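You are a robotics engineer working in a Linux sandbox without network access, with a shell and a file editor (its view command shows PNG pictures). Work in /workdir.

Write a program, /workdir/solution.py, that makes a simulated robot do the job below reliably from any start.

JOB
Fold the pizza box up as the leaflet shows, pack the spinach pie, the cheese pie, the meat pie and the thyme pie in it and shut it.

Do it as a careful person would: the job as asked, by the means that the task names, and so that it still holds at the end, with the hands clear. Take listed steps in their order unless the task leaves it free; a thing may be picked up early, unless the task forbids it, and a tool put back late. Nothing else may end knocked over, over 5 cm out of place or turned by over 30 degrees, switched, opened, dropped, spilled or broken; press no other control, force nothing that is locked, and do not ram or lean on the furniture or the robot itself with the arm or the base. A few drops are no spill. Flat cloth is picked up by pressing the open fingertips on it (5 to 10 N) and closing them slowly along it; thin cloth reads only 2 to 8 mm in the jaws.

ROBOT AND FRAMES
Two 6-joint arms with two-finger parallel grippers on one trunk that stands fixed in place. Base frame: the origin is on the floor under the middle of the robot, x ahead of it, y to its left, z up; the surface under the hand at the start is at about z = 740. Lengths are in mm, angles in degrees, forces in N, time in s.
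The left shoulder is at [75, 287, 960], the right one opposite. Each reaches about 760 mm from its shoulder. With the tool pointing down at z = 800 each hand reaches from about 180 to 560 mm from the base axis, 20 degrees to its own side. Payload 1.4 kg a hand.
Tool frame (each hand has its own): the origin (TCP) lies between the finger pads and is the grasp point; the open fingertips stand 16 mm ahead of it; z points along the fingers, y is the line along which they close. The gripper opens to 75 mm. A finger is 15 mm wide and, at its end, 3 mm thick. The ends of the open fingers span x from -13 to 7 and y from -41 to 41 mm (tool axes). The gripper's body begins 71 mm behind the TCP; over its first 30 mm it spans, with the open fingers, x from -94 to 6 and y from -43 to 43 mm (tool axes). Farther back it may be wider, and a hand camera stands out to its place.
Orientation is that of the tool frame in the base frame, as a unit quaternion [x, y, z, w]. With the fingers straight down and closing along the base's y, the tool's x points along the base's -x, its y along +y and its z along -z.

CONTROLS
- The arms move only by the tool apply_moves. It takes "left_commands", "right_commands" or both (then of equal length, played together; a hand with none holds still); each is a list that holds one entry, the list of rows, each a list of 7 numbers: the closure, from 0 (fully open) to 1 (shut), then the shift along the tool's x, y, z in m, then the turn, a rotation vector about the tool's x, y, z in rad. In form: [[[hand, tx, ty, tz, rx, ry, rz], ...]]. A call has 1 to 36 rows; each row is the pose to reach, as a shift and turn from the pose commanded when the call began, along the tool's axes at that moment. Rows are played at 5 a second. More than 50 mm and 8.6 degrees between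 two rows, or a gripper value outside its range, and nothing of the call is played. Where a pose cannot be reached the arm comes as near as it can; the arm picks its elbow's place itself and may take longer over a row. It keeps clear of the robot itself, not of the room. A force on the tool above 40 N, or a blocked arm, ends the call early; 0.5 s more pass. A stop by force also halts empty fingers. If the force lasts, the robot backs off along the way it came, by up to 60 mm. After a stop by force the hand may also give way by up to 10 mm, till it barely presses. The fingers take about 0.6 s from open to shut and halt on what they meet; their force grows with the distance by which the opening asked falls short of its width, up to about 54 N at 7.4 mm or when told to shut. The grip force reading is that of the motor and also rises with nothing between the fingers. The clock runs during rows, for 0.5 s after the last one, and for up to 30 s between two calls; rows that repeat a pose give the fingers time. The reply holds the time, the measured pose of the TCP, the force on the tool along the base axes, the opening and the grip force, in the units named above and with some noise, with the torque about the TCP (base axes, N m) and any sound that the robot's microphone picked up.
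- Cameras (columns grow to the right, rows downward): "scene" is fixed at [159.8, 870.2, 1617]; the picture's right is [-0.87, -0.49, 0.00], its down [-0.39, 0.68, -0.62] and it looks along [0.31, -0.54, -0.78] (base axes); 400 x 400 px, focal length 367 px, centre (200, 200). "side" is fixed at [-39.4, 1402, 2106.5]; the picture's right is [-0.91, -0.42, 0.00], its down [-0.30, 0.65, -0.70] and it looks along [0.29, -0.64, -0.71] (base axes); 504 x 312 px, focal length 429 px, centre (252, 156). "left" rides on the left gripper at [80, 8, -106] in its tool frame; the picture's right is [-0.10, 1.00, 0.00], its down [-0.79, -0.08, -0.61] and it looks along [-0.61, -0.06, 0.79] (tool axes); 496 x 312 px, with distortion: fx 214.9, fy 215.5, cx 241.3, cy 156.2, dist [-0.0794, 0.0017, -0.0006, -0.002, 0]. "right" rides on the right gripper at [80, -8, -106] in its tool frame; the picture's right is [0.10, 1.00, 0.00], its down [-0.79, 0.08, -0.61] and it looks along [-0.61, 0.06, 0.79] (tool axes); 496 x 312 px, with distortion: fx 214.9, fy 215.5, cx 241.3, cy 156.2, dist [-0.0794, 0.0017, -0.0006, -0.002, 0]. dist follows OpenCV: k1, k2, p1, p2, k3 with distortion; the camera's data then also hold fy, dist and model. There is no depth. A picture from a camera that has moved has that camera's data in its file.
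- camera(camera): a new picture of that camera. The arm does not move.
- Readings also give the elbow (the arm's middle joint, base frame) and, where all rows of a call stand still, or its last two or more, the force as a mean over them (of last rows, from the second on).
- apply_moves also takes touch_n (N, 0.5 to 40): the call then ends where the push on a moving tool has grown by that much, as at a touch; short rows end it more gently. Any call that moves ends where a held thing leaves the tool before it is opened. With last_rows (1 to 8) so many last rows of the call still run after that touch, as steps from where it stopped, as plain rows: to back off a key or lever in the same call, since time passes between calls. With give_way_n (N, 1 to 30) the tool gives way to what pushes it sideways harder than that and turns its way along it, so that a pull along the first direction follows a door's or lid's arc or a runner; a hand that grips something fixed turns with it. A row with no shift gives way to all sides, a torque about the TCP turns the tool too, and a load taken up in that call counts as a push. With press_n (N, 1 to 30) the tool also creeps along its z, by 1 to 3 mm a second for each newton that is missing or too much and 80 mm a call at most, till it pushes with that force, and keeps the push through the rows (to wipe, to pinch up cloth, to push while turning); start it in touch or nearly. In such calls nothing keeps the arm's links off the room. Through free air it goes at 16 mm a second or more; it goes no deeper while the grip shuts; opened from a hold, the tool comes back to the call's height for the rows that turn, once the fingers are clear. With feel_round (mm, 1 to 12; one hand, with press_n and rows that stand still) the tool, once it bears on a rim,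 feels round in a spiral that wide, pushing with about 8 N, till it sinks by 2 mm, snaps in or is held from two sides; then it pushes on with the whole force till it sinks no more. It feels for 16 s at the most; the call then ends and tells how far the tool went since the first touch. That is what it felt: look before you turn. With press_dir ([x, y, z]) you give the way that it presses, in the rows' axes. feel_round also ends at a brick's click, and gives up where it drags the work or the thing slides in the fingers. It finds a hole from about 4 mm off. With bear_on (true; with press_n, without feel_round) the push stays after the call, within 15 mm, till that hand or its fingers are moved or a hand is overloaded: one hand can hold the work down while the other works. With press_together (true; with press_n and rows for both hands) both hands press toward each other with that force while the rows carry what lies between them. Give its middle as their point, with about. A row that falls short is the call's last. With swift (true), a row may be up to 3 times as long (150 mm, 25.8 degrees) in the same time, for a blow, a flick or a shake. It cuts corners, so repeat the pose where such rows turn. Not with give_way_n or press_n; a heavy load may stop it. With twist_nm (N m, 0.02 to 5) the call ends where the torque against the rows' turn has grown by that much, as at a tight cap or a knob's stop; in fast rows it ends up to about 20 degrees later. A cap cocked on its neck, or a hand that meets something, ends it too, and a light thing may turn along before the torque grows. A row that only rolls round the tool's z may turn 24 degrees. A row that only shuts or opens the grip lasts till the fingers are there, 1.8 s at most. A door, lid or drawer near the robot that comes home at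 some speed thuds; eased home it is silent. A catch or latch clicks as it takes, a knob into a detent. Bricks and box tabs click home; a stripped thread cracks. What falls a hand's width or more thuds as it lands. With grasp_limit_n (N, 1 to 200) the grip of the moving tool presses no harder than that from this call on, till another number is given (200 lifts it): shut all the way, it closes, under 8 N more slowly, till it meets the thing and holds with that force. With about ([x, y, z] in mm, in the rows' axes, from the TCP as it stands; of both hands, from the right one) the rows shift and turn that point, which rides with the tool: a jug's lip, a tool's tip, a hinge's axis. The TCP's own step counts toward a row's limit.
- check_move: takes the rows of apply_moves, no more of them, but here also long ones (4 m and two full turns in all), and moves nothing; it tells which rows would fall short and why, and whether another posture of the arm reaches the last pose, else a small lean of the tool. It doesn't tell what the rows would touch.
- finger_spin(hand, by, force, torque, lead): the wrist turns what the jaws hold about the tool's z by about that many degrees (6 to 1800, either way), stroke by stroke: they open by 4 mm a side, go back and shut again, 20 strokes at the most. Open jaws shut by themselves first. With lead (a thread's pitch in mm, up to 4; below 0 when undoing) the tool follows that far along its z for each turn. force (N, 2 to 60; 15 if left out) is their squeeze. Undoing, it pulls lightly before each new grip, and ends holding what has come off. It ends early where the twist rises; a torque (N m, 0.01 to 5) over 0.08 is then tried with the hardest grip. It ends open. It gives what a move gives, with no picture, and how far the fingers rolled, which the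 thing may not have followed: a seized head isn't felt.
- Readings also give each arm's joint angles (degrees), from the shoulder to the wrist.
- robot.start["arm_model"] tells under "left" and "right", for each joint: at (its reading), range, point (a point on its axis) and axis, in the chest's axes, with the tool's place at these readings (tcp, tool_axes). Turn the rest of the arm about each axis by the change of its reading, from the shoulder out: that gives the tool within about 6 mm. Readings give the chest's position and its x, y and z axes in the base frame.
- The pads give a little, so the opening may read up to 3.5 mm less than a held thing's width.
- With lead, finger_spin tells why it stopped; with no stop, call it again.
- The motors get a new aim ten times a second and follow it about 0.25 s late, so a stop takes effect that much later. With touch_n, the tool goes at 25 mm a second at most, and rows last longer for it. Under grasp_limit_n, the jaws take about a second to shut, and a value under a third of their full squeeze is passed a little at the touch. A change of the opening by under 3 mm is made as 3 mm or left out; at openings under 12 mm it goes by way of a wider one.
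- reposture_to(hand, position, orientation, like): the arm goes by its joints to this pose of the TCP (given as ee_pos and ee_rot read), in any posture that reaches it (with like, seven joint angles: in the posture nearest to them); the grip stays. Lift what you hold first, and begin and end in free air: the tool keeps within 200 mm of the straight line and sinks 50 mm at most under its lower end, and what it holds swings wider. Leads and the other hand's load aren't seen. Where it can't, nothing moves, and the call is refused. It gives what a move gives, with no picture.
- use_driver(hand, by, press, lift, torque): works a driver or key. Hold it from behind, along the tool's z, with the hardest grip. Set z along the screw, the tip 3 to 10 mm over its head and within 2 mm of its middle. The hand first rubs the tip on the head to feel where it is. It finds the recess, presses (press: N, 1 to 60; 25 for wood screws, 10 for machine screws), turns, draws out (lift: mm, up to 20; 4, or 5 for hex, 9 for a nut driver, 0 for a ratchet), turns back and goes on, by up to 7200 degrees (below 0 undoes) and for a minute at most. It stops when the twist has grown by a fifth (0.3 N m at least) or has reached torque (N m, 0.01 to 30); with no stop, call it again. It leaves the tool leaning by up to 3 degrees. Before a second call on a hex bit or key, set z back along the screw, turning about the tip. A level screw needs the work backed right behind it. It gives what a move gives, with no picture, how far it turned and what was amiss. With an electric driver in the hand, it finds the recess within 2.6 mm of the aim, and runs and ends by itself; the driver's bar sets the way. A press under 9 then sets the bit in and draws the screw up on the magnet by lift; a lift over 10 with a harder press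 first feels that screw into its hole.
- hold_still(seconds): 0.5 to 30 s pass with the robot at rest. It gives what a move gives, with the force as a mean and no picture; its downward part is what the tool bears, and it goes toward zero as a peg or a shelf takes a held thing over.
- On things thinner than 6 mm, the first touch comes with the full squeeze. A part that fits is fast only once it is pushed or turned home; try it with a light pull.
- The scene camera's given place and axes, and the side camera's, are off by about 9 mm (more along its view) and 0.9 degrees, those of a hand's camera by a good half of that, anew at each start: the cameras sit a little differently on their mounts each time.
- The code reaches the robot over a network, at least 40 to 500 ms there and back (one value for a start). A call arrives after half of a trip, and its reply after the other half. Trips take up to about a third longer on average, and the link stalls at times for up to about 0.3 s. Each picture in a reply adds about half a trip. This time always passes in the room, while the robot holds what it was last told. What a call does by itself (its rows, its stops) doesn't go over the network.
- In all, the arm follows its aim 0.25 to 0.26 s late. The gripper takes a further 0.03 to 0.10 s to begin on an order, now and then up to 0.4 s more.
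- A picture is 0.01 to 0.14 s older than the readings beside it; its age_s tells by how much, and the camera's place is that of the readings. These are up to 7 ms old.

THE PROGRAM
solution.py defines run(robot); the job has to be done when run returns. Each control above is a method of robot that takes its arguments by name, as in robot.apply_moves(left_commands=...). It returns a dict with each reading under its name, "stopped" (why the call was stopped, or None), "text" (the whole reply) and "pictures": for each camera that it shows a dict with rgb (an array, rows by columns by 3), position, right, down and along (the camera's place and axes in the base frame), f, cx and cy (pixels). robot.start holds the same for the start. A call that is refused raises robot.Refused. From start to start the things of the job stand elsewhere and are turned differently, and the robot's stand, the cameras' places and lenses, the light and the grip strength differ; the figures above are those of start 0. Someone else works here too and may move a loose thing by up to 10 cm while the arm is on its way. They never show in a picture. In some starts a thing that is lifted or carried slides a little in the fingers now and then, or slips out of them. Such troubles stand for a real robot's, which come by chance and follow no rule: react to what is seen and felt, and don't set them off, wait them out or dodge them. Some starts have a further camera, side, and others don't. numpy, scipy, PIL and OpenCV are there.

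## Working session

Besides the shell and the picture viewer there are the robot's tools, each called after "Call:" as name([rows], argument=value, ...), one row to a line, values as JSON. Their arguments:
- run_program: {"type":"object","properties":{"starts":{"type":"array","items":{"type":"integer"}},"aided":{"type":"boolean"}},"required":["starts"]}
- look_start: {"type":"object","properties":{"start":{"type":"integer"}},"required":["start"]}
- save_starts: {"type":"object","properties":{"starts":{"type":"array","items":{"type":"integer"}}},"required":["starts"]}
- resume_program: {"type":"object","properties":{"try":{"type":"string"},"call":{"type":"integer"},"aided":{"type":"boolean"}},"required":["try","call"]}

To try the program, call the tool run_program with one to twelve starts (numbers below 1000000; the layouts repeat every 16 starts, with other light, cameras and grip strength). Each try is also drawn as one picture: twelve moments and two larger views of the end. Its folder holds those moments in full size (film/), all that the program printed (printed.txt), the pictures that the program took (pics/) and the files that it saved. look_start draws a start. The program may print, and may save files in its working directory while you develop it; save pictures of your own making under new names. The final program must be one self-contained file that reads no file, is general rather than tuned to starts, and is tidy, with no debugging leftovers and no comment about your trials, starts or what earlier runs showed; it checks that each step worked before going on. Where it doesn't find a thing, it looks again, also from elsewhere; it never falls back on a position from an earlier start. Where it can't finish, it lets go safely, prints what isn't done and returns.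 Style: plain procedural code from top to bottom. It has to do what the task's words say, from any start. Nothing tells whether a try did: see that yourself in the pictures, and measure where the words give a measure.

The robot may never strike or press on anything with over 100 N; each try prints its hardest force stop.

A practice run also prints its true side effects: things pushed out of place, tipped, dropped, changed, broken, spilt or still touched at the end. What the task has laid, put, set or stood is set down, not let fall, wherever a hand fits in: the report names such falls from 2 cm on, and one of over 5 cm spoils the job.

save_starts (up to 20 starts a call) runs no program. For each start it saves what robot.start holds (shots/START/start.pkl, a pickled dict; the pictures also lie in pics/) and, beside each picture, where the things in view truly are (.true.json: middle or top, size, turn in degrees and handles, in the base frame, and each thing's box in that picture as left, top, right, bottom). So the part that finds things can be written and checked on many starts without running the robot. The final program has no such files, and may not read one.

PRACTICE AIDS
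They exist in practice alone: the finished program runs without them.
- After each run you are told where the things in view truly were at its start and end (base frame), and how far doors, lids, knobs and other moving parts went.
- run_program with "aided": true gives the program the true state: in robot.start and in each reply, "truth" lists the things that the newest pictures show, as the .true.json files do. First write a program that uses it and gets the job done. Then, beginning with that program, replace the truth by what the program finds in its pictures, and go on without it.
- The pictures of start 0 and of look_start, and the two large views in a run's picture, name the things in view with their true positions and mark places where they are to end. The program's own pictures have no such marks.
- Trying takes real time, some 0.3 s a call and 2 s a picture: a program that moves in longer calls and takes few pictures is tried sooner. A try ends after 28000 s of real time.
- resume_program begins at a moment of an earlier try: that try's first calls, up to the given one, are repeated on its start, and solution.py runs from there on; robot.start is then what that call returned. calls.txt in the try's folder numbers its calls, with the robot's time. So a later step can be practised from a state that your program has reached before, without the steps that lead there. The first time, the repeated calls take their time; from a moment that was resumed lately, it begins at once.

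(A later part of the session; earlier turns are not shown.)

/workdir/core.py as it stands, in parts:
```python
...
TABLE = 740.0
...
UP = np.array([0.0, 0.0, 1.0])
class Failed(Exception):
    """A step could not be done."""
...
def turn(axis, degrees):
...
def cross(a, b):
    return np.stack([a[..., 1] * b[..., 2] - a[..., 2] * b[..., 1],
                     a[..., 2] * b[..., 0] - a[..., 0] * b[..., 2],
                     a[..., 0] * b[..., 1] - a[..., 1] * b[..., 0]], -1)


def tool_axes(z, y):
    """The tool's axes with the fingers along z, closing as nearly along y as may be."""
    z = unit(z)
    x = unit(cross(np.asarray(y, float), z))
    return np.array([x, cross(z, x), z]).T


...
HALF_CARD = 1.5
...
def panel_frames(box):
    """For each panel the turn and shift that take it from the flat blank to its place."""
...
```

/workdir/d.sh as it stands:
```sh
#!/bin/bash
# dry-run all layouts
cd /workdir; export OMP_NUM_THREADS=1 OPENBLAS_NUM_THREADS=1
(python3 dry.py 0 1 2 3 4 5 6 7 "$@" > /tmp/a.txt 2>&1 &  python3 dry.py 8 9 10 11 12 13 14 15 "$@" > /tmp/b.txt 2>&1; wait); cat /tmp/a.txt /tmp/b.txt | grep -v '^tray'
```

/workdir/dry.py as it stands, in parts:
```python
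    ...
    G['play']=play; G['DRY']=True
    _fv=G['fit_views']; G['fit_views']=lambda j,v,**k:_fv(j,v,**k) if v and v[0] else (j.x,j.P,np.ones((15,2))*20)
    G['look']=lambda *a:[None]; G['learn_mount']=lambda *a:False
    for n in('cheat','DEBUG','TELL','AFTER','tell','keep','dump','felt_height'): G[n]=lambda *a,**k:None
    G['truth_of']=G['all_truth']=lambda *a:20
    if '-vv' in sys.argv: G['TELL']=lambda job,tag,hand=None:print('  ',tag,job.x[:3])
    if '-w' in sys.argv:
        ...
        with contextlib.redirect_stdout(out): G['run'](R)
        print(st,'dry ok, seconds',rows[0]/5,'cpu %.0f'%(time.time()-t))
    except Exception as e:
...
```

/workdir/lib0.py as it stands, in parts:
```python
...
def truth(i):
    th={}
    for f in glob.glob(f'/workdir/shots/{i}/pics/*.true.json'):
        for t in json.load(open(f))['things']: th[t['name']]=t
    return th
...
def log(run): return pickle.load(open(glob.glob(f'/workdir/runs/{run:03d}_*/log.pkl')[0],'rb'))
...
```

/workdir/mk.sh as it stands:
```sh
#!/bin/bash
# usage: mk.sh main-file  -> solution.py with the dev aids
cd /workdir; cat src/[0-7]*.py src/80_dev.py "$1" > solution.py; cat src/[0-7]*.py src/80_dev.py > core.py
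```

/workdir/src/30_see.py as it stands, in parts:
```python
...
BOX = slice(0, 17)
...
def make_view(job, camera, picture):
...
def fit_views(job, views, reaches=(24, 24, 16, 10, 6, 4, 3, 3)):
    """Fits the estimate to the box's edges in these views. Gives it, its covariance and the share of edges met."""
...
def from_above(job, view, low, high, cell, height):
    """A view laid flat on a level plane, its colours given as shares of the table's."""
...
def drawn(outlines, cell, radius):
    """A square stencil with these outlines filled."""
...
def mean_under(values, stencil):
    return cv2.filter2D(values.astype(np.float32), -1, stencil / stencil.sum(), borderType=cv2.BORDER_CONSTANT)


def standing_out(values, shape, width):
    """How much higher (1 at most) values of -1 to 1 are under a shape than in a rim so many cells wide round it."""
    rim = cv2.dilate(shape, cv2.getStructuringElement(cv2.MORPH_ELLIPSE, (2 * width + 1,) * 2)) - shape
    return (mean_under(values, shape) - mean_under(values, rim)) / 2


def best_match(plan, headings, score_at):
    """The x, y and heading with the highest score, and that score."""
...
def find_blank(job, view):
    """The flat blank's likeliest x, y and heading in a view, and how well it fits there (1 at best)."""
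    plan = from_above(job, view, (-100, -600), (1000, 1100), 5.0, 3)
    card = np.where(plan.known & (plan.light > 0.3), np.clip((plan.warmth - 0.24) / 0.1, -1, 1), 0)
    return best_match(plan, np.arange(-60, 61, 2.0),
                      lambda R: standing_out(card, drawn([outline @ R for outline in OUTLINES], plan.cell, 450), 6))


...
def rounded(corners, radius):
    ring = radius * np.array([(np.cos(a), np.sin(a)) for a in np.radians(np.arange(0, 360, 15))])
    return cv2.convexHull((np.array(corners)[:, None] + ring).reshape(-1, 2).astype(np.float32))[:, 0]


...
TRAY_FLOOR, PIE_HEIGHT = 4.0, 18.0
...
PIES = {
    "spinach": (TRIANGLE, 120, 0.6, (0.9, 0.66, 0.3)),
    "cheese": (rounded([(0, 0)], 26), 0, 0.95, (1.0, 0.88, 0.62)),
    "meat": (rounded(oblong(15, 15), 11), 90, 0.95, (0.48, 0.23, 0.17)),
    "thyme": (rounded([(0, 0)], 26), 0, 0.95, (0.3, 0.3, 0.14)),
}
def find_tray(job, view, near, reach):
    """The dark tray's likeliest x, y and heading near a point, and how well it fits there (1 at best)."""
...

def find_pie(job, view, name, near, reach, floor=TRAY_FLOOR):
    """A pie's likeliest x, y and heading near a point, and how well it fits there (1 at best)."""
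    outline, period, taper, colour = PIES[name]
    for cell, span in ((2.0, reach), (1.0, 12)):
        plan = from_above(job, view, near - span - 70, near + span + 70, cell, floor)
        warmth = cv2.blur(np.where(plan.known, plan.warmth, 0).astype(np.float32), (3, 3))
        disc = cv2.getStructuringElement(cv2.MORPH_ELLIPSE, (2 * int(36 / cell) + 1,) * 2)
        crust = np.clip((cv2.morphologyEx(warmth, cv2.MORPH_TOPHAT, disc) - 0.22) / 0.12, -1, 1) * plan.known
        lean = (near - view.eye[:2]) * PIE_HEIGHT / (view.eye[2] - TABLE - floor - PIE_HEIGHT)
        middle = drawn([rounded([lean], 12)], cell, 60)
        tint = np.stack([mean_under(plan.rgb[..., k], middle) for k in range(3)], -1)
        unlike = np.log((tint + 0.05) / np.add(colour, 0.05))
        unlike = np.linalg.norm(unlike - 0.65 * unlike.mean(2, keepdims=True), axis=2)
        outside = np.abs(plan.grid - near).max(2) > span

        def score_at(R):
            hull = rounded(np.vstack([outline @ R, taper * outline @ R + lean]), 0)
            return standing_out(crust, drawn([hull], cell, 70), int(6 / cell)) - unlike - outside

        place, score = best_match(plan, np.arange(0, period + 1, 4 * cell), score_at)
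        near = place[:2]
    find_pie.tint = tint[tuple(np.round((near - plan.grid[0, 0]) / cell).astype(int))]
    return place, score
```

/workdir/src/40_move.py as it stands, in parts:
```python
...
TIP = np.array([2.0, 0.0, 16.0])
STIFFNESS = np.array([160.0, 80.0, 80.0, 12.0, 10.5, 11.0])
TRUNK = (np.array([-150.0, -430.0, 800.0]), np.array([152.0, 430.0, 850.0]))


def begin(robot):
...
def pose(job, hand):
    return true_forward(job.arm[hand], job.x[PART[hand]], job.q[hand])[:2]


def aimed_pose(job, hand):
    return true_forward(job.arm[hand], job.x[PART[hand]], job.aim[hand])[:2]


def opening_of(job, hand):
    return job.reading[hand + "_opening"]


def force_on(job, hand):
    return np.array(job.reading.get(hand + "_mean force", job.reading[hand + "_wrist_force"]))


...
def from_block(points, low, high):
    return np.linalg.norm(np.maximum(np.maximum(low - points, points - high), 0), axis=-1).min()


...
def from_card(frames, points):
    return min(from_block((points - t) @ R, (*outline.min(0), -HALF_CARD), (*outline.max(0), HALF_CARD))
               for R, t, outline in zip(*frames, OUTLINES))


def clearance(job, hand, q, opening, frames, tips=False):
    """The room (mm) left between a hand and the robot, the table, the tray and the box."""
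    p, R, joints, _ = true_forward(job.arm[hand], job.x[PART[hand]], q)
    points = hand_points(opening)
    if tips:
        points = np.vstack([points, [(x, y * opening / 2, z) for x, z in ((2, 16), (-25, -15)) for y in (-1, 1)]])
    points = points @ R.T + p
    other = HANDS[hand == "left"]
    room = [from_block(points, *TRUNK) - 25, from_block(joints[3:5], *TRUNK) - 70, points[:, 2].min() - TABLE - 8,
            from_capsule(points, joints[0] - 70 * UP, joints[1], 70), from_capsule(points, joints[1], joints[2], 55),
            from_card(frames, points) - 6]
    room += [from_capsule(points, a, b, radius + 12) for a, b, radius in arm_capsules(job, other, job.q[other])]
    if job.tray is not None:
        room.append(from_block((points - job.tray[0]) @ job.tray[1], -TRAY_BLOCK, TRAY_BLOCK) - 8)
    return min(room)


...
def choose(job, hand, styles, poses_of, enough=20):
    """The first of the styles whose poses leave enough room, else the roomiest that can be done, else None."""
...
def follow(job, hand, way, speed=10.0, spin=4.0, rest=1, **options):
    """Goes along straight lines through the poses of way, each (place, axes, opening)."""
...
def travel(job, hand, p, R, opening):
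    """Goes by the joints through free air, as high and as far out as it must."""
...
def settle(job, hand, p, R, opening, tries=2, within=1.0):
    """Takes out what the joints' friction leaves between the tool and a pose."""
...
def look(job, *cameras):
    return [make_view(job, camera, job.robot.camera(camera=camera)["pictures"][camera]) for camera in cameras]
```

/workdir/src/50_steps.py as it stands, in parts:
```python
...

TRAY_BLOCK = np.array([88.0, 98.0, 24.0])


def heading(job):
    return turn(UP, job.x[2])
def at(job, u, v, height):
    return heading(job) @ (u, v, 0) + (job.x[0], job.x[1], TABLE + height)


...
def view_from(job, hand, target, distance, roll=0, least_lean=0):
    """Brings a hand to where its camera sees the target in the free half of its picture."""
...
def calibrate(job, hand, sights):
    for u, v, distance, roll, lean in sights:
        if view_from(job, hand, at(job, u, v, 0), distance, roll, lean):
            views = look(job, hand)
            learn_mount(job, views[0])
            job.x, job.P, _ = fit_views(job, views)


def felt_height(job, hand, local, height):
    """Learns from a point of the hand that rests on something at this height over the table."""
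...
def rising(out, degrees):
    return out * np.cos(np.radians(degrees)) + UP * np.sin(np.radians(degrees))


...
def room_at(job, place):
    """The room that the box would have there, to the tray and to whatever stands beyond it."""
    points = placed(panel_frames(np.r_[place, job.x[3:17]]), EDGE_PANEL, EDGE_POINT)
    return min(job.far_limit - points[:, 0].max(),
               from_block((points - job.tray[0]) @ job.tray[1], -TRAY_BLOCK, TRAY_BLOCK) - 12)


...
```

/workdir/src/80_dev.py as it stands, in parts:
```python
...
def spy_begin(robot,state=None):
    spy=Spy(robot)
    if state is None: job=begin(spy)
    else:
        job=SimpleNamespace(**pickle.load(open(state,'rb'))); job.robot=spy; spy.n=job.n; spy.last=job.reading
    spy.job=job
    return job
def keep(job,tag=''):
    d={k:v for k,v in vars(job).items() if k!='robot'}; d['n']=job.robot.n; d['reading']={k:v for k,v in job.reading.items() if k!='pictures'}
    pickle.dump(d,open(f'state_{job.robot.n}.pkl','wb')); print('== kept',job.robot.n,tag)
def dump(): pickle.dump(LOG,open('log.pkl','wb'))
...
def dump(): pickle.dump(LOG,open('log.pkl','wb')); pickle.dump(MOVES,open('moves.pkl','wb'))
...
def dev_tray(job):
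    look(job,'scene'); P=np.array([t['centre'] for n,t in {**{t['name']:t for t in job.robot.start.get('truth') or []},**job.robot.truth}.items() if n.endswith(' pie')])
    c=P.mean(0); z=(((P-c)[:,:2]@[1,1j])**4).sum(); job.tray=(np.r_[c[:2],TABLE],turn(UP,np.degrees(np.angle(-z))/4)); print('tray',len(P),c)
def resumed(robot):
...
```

View /workdir/v/pies2.png

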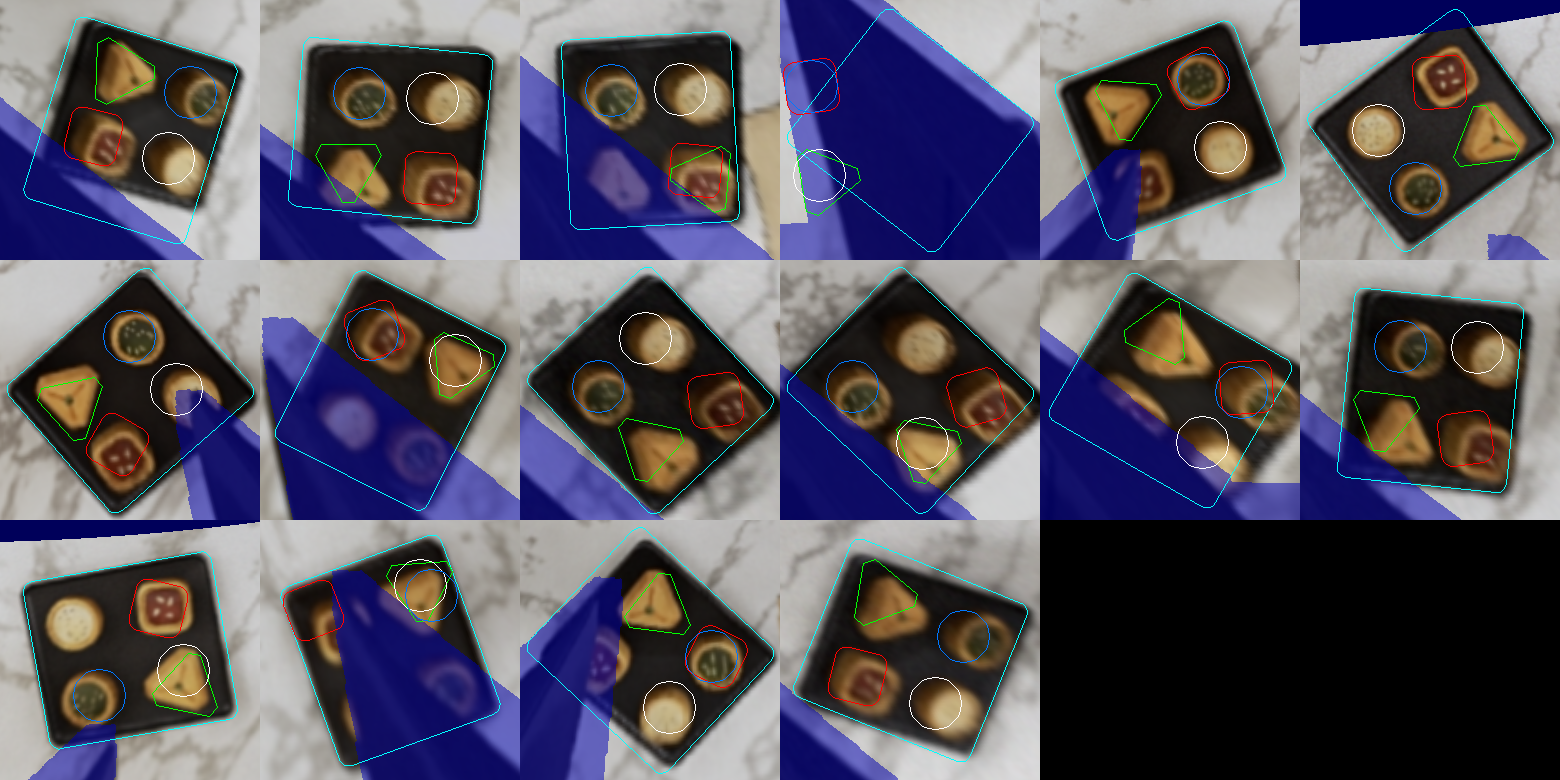

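```bash
cd /workdir && python3 - <<'E'
s=open('src/30_see.py').read()
i=s.index('def find_pie')
s=s[:i]+'''def find_pie(job, view, name, near, reach, floor):
    """A pie's likeliest x, y and heading near a point, and how well its shape and filling fit there (1 at best)."""
    outline, period, taper, colour = PIES[name]
    for cell, span in ((2.0, reach), (1.0, 9)):
        plan = from_above(job, view, near - span - 70, near + span + 70, cell, floor)
        warmth = cv2.blur(np.where(plan.known, plan.warmth, 0).astype(np.float32), (3, 3))
        disc = cv2.getStructuringElement(cv2.MORPH_ELLIPSE, (2 * int(36 / cell) + 1,) * 2)
        crust = np.minimum((cv2.morphologyEx(warmth, cv2.MORPH_TOPHAT, disc) - 0.16) / 0.1,
                           (plan.rgb[..., 0] - plan.rgb[..., 2] - 0.09) / 0.05)
        crust = np.clip(crust, -1, 1) * plan.known
        lean = (near - view.eye[:2]) * PIE_HEIGHT / (view.eye[2] - TABLE - floor - PIE_HEIGHT)
        tint = np.stack([mean_under(plan.rgb[..., k], drawn([rounded([lean], 11)], cell, 70)) for k in range(3)], -1)
        unlike = np.log((tint + 0.05) / np.add(colour, 0.05))
        unlike = np.linalg.norm(unlike - 0.65 * unlike.mean(2, keepdims=True), axis=2)
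        unlike = cv2.erode(np.maximum(3 * (unlike - 0.12), 0), np.ones((2 * int(2 / cell) + 1,) * 2))
        unlike += 9 * (np.abs(plan.grid - near).max(2) > span)

        def score_at(R):
            hull = rounded(np.vstack([outline @ R, taper * outline @ R + lean]), 0)
            return standing_out(crust, drawn([hull], cell, 70), int(6 / cell)) - unlike

        place, score = best_match(plan, np.arange(0, period + 1, 4 * cell), score_at)
        if score < 0:
            break
        near = place[:2]
        find_pie.tint = tint[tuple(np.round((near - plan.grid[0, 0]) / cell).astype(int))]
    return place, score
'''
s=s.replace("0.6, (0.9, 0.66, 0.3))","0.6, (0.8, 0.6, 0.32))").replace("(1.0, 0.88, 0.62)","(0.93, 0.83, 0.6)").replace("(0.48, 0.23, 0.17)","(0.48, 0.27, 0.18)").replace("(0.3, 0.3, 0.14)","(0.31, 0.29, 0.16)")
open('src/30_see.py','w').write(s)

s=open('src/40_move.py').read()
s=s.replace('''    if job.tray is not None:
        room.append(from_block((points - job.tray[0]) @ job.tray[1], -TRAY_BLOCK, TRAY_BLOCK) - 8)
''','''    if job.tray is not None:
        room.append(from_tray(job.tray, points) - 8)
''')
s=s.replace('''def clearance(job''','''def from_tray(place, points):
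    return from_block((points - (*place[:2], TABLE)) @ turn(UP, place[2]), -TRAY_BLOCK, TRAY_BLOCK)


def clearance(job''')
s=s.replace('''np.array([152.0, 430.0, 850.0]))
''','''np.array([152.0, 430.0, 850.0]))
TRAY_BLOCK = np.array([87.0, 97.0, 24.0])
''')
open('src/40_move.py','w').write(s)

s=open('src/50_steps.py').read()
s=s.replace('''TRAY_BLOCK = np.array([88.0, 98.0, 24.0])


''','')
s=s.replace('''    return min(job.far_limit - points[:, 0].max(),
               from_block((points - job.tray[0]) @ job.tray[1], -TRAY_BLOCK, TRAY_BLOCK) - 12)''','''    return min(job.far_limit - points[:, 0].max(), from_tray(job.tray, points) - 12)''')
open('src/50_steps.py','w').write(s)

s=open('src/80_dev.py').read()
s=s.replace("job.tray=(np.r_[c[:2],TABLE],turn(UP,np.degrees(np.angle(-z))/4))","job.tray=np.r_[c[:2],np.degrees(np.angle(-z))/4]")
s=s.replace("job.robot=spy; spy.n=job.n; spy.last=job.reading","job.robot=spy; spy.n=job.n; spy.last=job.reading\n    if isinstance(job.tray,tuple): job.tray=np.r_[job.tray[0][:2],np.degrees(np.arctan2(job.tray[1][1,0],job.tray[1][0,0]))]")
open('src/80_dev.py','w').write(s)
E
cat > src/60_pies.py <<'E'
# ---------------------------------------------------------------- the tray

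def level(point, height):
    return np.array([point[0], point[1], TABLE + height])


def see_tray(job, near, reach, distance=260):
    """Looks for the tray with the right hand's camera. Gives that view, or None if it doesn't show the tray."""
    if not view_from(job, "right", level(near, 0), distance):
        return None
    view = look(job, "right")[0]
    place, score = find_tray(job, view, np.asarray(near, float), reach)
    print('   tray', place, '%.2f' % score)
    if score < 0.5:
        return None
    job.tray = place
    return view


def locate_tray(job):
    """Finds the tray, searching the table to the right of the box if it isn't where it is expected."""
    spots = [(x, y) for y in (-150, -300, -20) for x in (420, 600)]
    if job.tray is None:
        place, score = find_tray(job, look(job, "scene")[0], np.array([480.0, -200.0]), 300)
        first = [place[:2]] if score > 0.35 else []
    else:
        first = [job.tray[:2]]
    for spot in first + spots:
        if see_tray(job, spot, 200, 320) and (view := see_tray(job, job.tray[:2], 50)):
            return view
    raise Failed("the tray is not to be found")


def table_end(job, views):
    """How far to the right of the tray the table is seen to go on."""
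    x, y = job.tray[:2]
    plans = [from_above(job, view, (x - 90, y - 420), (x + 90, y - 135), 5.0, 0) for view in views]
    pale = sum((plan.known & (plan.light > 0.4) & (plan.warmth < 0.22)).sum(0) for plan in plans)
    known = sum(plan.known.sum(0) for plan in plans)
    return plans[0].grid[0, pale <= 0.6 * known + 3, 1].max(initial=y - 420) + 5


def rim_grip(place, style, rise):
    """The pose with the jaws astride the middle of one of the tray's four rims."""
    quarter, side, lean = style
    out = turn(UP, place[2] + quarter)[:, 0]
    R = tool_axes(rising(side * cross(UP, out), lean - 90), side * out)
    return level(place, TRAY_FLOOR + 2.5 + rise) + (94 if quarter % 180 else 84) * out - R @ TIP, R


def touch_down(job, hand, p, R, opening, height):
    """Feels for the surface that should lie a little under the fingertips at this pose, and learns its height."""
    follow(job, hand, [(p + 8 * UP, R, opening)], speed=8)
    settle(job, hand, p + 8 * UP, R, opening, within=1.5)
    for step in (15, 7, 7):
        aim, axes = aimed_pose(job, hand)
        follow(job, hand, [(aim - step * UP, axes, opening)], speed=3)
        sunk = p[2] + 8 - pose(job, hand)[0][2]
        print('   touch sunk %.1f lag %.1f F %s' % (sunk, pose(job, hand)[0][2] - aimed_pose(job, hand)[0][2], force_on(job, hand)))
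        if pose(job, hand)[0][2] - aim[2] + step > 4 + pose(job, hand)[0][2] * 0:
            break
    felt_height(job, hand, TIP, height)


def slide_tray(job, goal):
    """Slides the tray by its rim to a place."""
    hand = "right"
    for _ in range(4):
        goal[2] = job.tray[2] + (goal[2] - job.tray[2] + 90) % 180 - 90
        if np.linalg.norm((goal - job.tray) * (1, 1, 1.5)) < 16:
            return
        way = np.degrees(np.arctan2(*(goal - job.tray)[1::-1])) - job.tray[2]
        quarters = sorted((0, 90, 180, 270), key=lambda quarter: -abs(np.cos(np.radians(quarter - way))))
        styles = [(quarter, side, lean) for lean in (0, 12, 24, 34) for quarter in quarters for side in (1, -1)]
        style = choose(job, hand, styles, lambda style: [(*rim_grip(place, style, rise), 24)
                                                         for place in (job.tray, goal) for rise in (70, 0)], 14)
        if style is None:
            raise Failed("the tray's rim is out of reach")
        travel(job, hand, *rim_grip(job.tray, style, 110), 75)
        place, score = find_tray(job, look(job, hand)[0], job.tray[:2], 30)
        print('   slide', style, goal, place, '%.2f' % score)
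        place[2] = job.tray[2] + (place[2] - job.tray[2] + 90) % 180 - 90
        if score > 0.3 and abs(place[2] - job.tray[2]) < 8:
            start = job.tray = place
            follow(job, hand, [(*rim_grip(start, style, 30), 24)], speed=14, grasp_limit_n=200)
            touch_down(job, hand, *rim_grip(start, style, 0), 24, 3)
            follow(job, hand, [(*rim_grip(start, style, 1), 24)], rest=0)
            settle(job, hand, *rim_grip(start, style, 0), 24, within=1.5)
            nudge_jaws(job, hand, 0, 5)
            print('   rim held', opening_of(job, hand))
            if 0.5 < opening_of(job, hand) < 8:
                follow(job, hand, [(*rim_grip(start + share * (goal - start), style, 3), 0)
                                   for share in np.linspace(0, 1, 5)], speed=8, spin=2)
                settle(job, hand, *rim_grip(goal, style, 1), 0, within=3)
                job.tray = goal.copy()
            nudge_jaws(job, hand, 22, 3)
            follow(job, hand, [(*rim_grip(job.tray, style, 70), 22)])
        locate_tray(job)
    raise Failed("the tray does not slide to its place")


def nudge_jaws(job, hand, opening, rest, **options):
    return follow(job, hand, [(*aimed_pose(job, hand), opening)], rest=rest, **options)


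# ---------------------------------------------------------------- the pies

GENTLE = 4.0


def floor_at(job, point):
    """The height of what a pie at this point stands on."""
    if from_tray(job.tray, level(point, 0)) == 0:
        return TRAY_FLOOR
    return 2 * HALF_CARD if from_card(panel_frames(job.x[BOX]), level(point, HALF_CARD)) == 0 else 0.0


def pie_grip(point, floor, way, lean, rise):
    """The pose with the pads round a pie's middle, the fingers leaning toward a direction."""
    ahead = turn(UP, way)[:, 0]
    R = tool_axes(rising(ahead, lean - 90), cross(UP, ahead))
    return level(point, floor + 3.5 + rise) + (1 + 0.13 * lean) * ahead - R @ TIP, R


def pie_ways(name, place):
    """The directions from which a pie can be taken by two parallel sides, each with the point between those."""
    if name == "spinach":
        return [(place[2] + corner + side, place[:2] + 6 * turn(UP, place[2] + corner)[:2, 0])
                for corner in (0, 120, 240) for side in (90, -90)]
    return [(place[2] + way, place[:2]) for way in range(0, 360, 90 if name == "meat" else 15)]
E
cat > e25.py <<'E'
def run(robot):
    job=spy_begin(robot); h='right'
    try:
        v=make_view(job,'scene',robot.start['pictures']['scene'])
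        job.x[:3]=find_blank(job,v)[0]; job.x,job.P,c=fit_views(job,[v])
        calibrate(job,'left',[(0,60,330,0,0),(0,200,300,50,0),(0,-60,300,-60,0)])
        view_from(job,'left',at(job,0,300,0),330)
        calibrate(job,'right',[(0,-150,330,0,0),(0,-170,280,40,10)])
        view=locate_tray(job); print(job.x[:3],'end',table_end(job,[view,look(job,'scene')[0]]))
        for n in PIES:
            p,s=find_pie(job,view,n,job.tray[:2],120,4); t=job.robot.truth.get(n+' pie'); print(n,p,'%.2f'%s,t and (t['centre'],t['yaw']))
        home=job.tray.copy(); keep(job,'tray')
        goal=home+((-80,0,0) if home[0]>600 else (0,-130 if home[1]>-130 else -40,0))
        slide_tray(job,goal)
        view=see_tray(job,job.tray[:2],40,200)
        for n in PIES:
            p,s=find_pie(job,view,n,job.tray[:2],120,4); print(n,p,'%.2f'%s)
            away=p[:2]-job.arm[h].points[0][:2]; az=np.degrees(np.arctan2(away[1],away[0]))
            styles=sorted([(w,pt,l) for w,pt in pie_ways(n,p) for l in(0,10,20,28,35)],key=lambda s:abs((s[0]-az+180)%360-180)+s[2])
            st=choose(job,h,styles,lambda s:[(*pie_grip(s[1],4,s[0],s[2],r),70) for r in(70,0)],10)
            w,pt,l=st; wide=73 if n=='spinach' else 68
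            travel(job,h,*pie_grip(pt,4,w,l,70),75)
            p2,s=find_pie(job,look(job,h)[0],n,p[:2],20,4); print('  ',st,p2,'%.2f'%s)
            w,pt=min(pie_ways(n,p2),key=lambda o:abs((o[0]-w+180)%360-180))
            follow(job,h,[(*pie_grip(pt,4,w,l,26),wide)],speed=12); settle(job,h,*pie_grip(pt,4,w,l,26),wide,within=1.5); look(job,h)
            touch_down(job,h,*pie_grip(pt,4,w,l,0),wide,4.5+4*np.sin(np.radians(l)))
            follow(job,h,[(*pie_grip(pt,4,w,l,1),wide)],rest=0); settle(job,h,*pie_grip(pt,4,w,l,0),wide,within=1.5); look(job,h)
            nudge_jaws(job,h,0,10,grasp_limit_n=GENTLE); print('   held',opening_of(job,h),job.reading[h+'_grip_force'])
            follow(job,h,[(*pie_grip(pt,4,w,l,18),0)],speed=6,rest=4); look(job,h); t=job.robot.truth.get(n+' pie'); print('   up',opening_of(job,h),t and (t['centre'],t['yaw'],t['tilt']))
            follow(job,h,[(*pie_grip(pt,4,w,l,2),0)],speed=5); settle(job,h,*pie_grip(pt,4,w,l,1),0,within=1.5)
            nudge_jaws(job,h,wide,5); follow(job,h,[(*pie_grip(pt,4,w,l,70),wide)])
            view=see_tray(job,job.tray[:2],40,200)
        slide_tray(job,home)
    except Failed as e: print("FAILED",e,[(f.name,f.lineno) for f in traceback.extract_tb(e.__traceback__)])
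    finally: dump()
import traceback,sys
E
./mk.sh e25.py; python3 t_p3.py | grep -v blank | head -20
```

```text
Traceback (most recent call last):
  File "/workdir/t_p3.py", line 17, in <module>
    p,ps=find_pie(job,v,n,tr[:2],100); draw(d[0],p,col); s+=' %s %.2f %s'%(n[:2],ps,np.round(find_pie.tint*100).astype(int))
         ~~~~~~~~^^^^^^^^^^^^^^^^^^^^
TypeError: find_pie() missing 1 required positional argument: 'floor'
```

View /workdir/v/pies2.png

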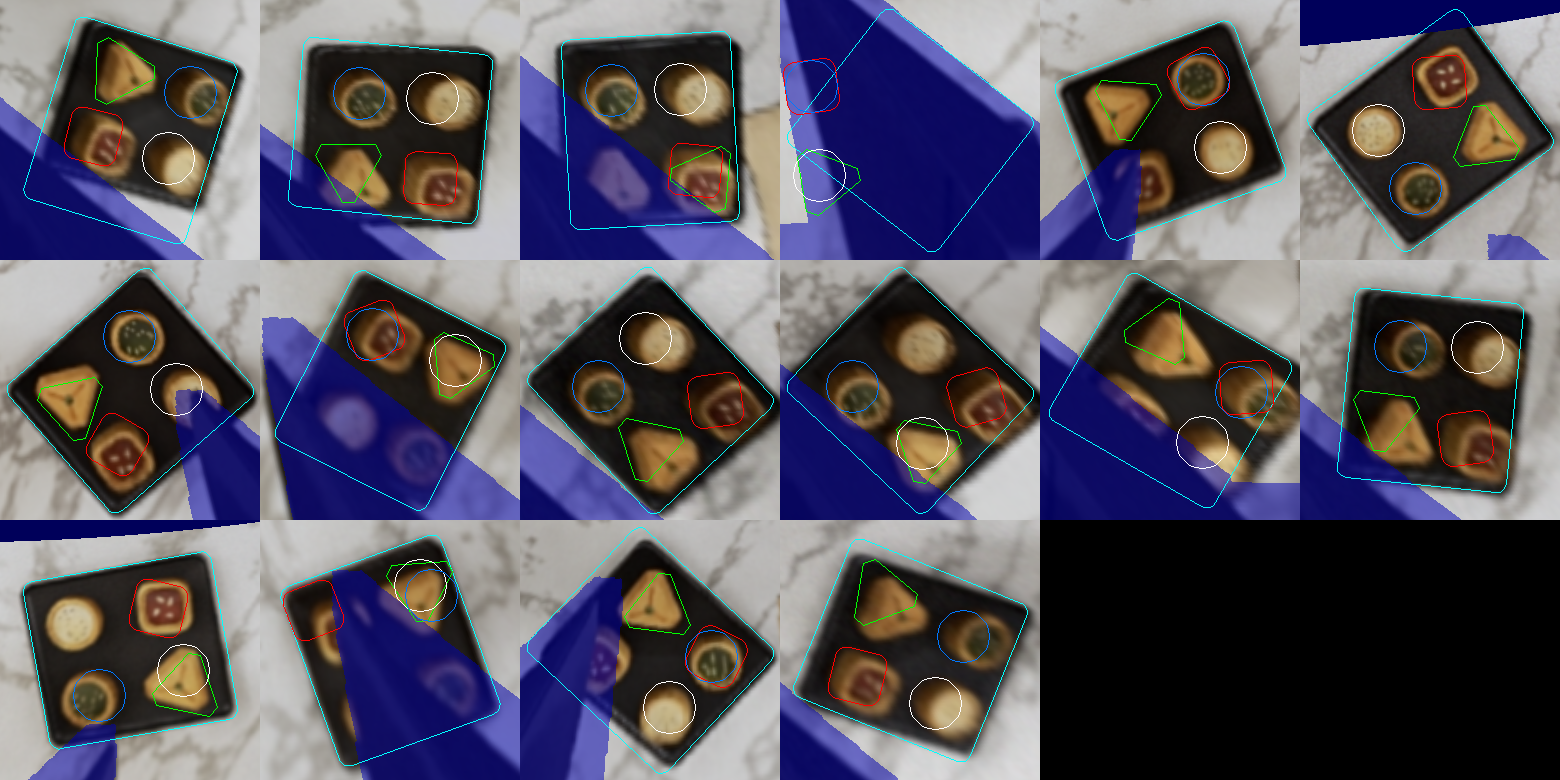

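```bash
cd /workdir && python3 - <<'E'
s=open('src/60_pies.py').read()
a=s.index('    for step in (15, 7, 7):'); b=s.index('    felt_height(job, hand, TIP, height)')
s=s[:a]+'''    for step in (11, 5, 5, 5, 5):
        before, (aim, axes) = pose(job, hand)[0][2], aimed_pose(job, hand)
        follow(job, hand, [(aim - step * UP, axes, opening)], speed=3)
        print('   touch %.1f' % (pose(job, hand)[0][2] - p[2]), force_on(job, hand)[2], end='')
        if before - pose(job, hand)[0][2] < 0.4 * step:
            break
'''+s[b:]
open('src/60_pies.py','w').write(s)
E
sed -i 's/find_pie(job,v,n,tr\[:2\],100)/find_pie(job,v,n,tr[:2],100,4)/' t_p3.py; ./mk.sh e25.py; python3 t_p3.py | grep -v blank | head -20
```

```text
       sp 0.79 [78 61 34] ch 0.82 [87 78 57] me 0.66 [56 36 25] th 0.63 [43 39 24]
       sp 0.47 [84 67 36] ch 0.62 [87 77 55] me 0.65 [57 37 25] th 0.64 [36 34 21]
       sp 0.30 [62 44 29] ch 0.64 [93 86 67] me 0.29 [59 39 29] th 0.37 [36 36 23]
       sp -1.00 [36 36 23] ch -0.31 [36 36 23] me -0.85 [36 36 23] th -0.35 [36 36 23]
       sp 0.57 [78 57 28] ch 0.61 [93 83 58] me 0.54 [45 28 18] th 0.60 [28 26 14]
       sp 0.60 [82 61 32] ch 0.66 [93 83 59] me 0.72 [56 36 27] th 0.73 [28 26 15]
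       sp 0.56 [86 62 31] ch 0.31 [75 64 45] me 0.65 [49 28 18] th 0.55 [34 33 19]
       sp 0.49 [68 48 25] ch 0.10 [75 62 41] me 0.59 [49 31 20] th 0.23 [41 29 16]
       sp 0.55 [65 47 25] ch 0.76 [90 79 57] me 0.83 [38 23 15] th 0.70 [30 28 16]
       sp 0.57 [80 65 39] ch 0.66 [82 70 49] me 0.74 [50 31 22] th 0.62 [36 34 20]
       sp 0.46 [81 60 32] ch 0.45 [100  88  62] me 0.29 [45 28 19] th 0.42 [41 37 21]
       sp 0.50 [74 54 28] ch 0.75 [76 65 45] me 0.76 [44 27 17] th 0.65 [28 26 14]
       sp 0.54 [90 74 41] ch 0.39 [100  93  73] me 0.51 [63 37 28] th 0.58 [39 37 23]
       sp 0.62 [76 57 31] ch -0.16 [76 57 31] me 0.41 [48 32 19] th 0.29 [45 34 19]
       sp 0.63 [78 60 32] ch 0.81 [93 85 64] me 0.27 [40 37 22] th 0.76 [39 37 22]
       sp 0.56 [70 50 28] ch 0.74 [95 84 62] me 0.83 [52 34 24] th 0.71 [30 27 16]
```

View /workdir/v/pies2.png

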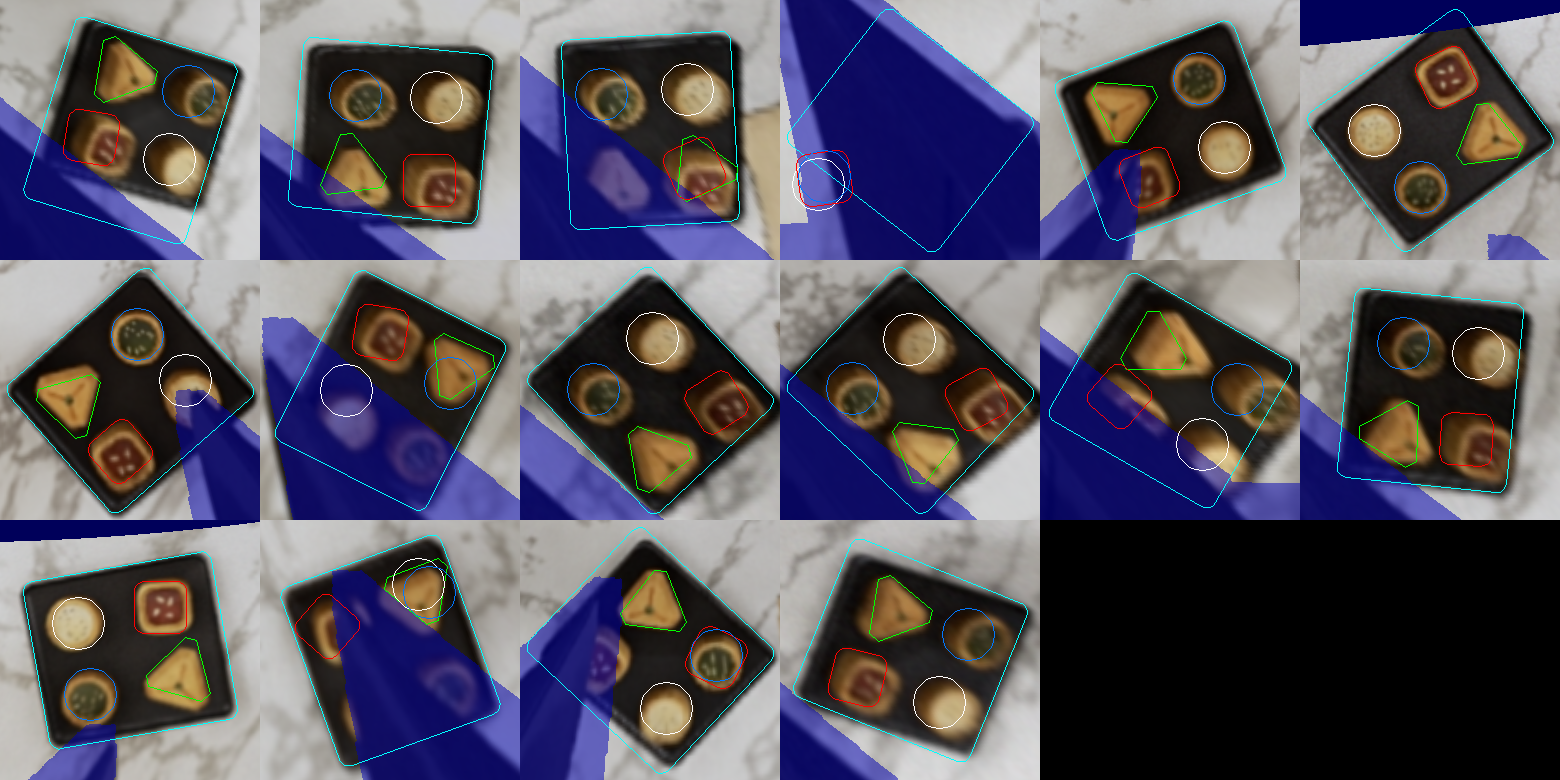

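```bash
cd /workdir && python3 - <<'E'
s=open('dry.py').read()
s=s.replace("    if '-vv' in sys.argv: G['TELL']","""    TR=lib0.truth(st); PI={n[:-4]:t for n,t in TR.items() if n.endswith(' pie')}; C0=np.mean([t['centre'][:2] for t in PI.values()],0)
    d=np.subtract(PI['thyme']['centre'],PI['spinach']['centre'])+np.subtract(PI['cheese']['centre'],PI['meat']['centre']); TY=np.degrees(np.arctan2(d[1],d[0]))-90
    G['find_tray']=lambda job,*a:((np.r_[C0,TY%180] if job.tray is None else job.tray.copy()),0.9)
    def find_pie(job,view,n,near,*a):
        if n in getattr(job,'dry_in',{}): return np.r_[job.dry_in[n][:2],0],0.9
        return np.r_[PI[n]['centre'][:2]+job.tray[:2]-C0,PI[n]['yaw']+(-30 if n=='spinach' else 0)],0.9
    G['find_pie']=find_pie
    G['table_end']=lambda job,v:{0:-287,1:-428,6:-478,8:-378,15:-415,10:-410,11:-437,3:-437}.get(st,C0[1]-150)
    G['touch_down']=lambda job,hand,p,R,o,h:G['follow'](job,hand,[(p,R,o)])
    if '-vv' in sys.argv: G['TELL']""")
open('dry.py','w').write(s)
E
./d.sh -v | grep -v '^ \|^spin\|^chee\|^meat\|^thy' | cut -c1-200
```

```text
0 dry ok, seconds 37.6 cpu 1
FAILED the tray is not to be found [('run', 1726), ('locate_tray', 1528)]
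1 dry ok, seconds 36.0 cpu 1
FAILED the tray is not to be found [('run', 1726), ('locate_tray', 1528)]
2 dry ok, seconds 35.4 cpu 1
FAILED the tray is not to be found [('run', 1726), ('locate_tray', 1528)]
3 dry ok, seconds 37.6 cpu 1
FAILED the tray is not to be found [('run', 1726), ('locate_tray', 1528)]
4 dry ok, seconds 34.8 cpu 1
FAILED the tray is not to be found [('run', 1726), ('locate_tray', 1528)]
5 dry ok, seconds 36.8 cpu 1
FAILED the tray is not to be found [('run', 1726), ('locate_tray', 1528)]
6 dry ok, seconds 34.8 cpu 1
FAILED the tray is not to be found [('run', 1726), ('locate_tray', 1528)]
7 dry ok, seconds 35.8 cpu 1
FAILED the tray is not to be found [('run', 1726), ('locate_tray', 1528)]
8 dry ok, seconds 36.8 cpu 1
FAILED the tray is not to be found [('run', 1726), ('locate_tray', 1528)]
9 dry ok, seconds 37.0 cpu 1
FAILED the tray is not to be found [('run', 1726), ('locate_tray', 1528)]
10 dry ok, seconds 36.0 cpu 1
FAILED the tray is not to be found [('run', 1726), ('locate_tray', 1528)]
11 dry ok, seconds 36.2 cpu 1
FAILED the tray is not to be found [('run', 1726), ('locate_tray', 1528)]
12 dry ok, seconds 34.0 cpu 1
FAILED the tray is not to be found [('run', 1726), ('locate_tray', 1528)]
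13 dry ok, seconds 36.8 cpu 1
FAILED the tray is not to be found [('run', 1726), ('locate_tray', 1528)]
14 dry ok, seconds 33.4 cpu 1
FAILED the tray is not to be found [('run', 1726), ('locate_tray', 1528)]
15 dry ok, seconds 35.8 cpu 1
FAILED the tray is not to be found [('run', 1726), ('locate_tray', 1528)]
```

```bash
cd /workdir && python3 - <<'E'
s=open('dry.py').read()
s=s.replace("if v and v[0] else","if v and v[0]!='view' else").replace("G['look']=lambda *a:[None]","G['look']=lambda *a:['view']")
s=s.replace("        print(st,'dry ok, seconds',rows[0]/5,'cpu %.0f'%(time.time()-t))","        F=[l[:230] for l in out.getvalue().split('\\n') if 'FAILED' in l]\n        print(st,*F) if F else print(st,'ok %ds/%dc; '%(rows[0]/5,time.time()-t),end='')")
open('dry.py','w').write(s)
E
./d.sh
```

```text
0 ok 134s/1c; 1 ok 136s/1c; 2 ok 130s/1c; 3 ok 143s/2c; 4 ok 130s/1c; 5 ok 134s/1c; 6 ok 135s/1c; 7 ok 132s/1c; 8 ok 141s/1c; 9 ok 135s/1c; 10 FAILED the tray's rim is out of reach [('run', 1731), ('slide_tray', 1574)]
11 ok 129s/1c; 12 ok 127s/1c; 13 ok 131s/1c; 14 ok 130s/1c; 15 ok 137s/1c; 
```

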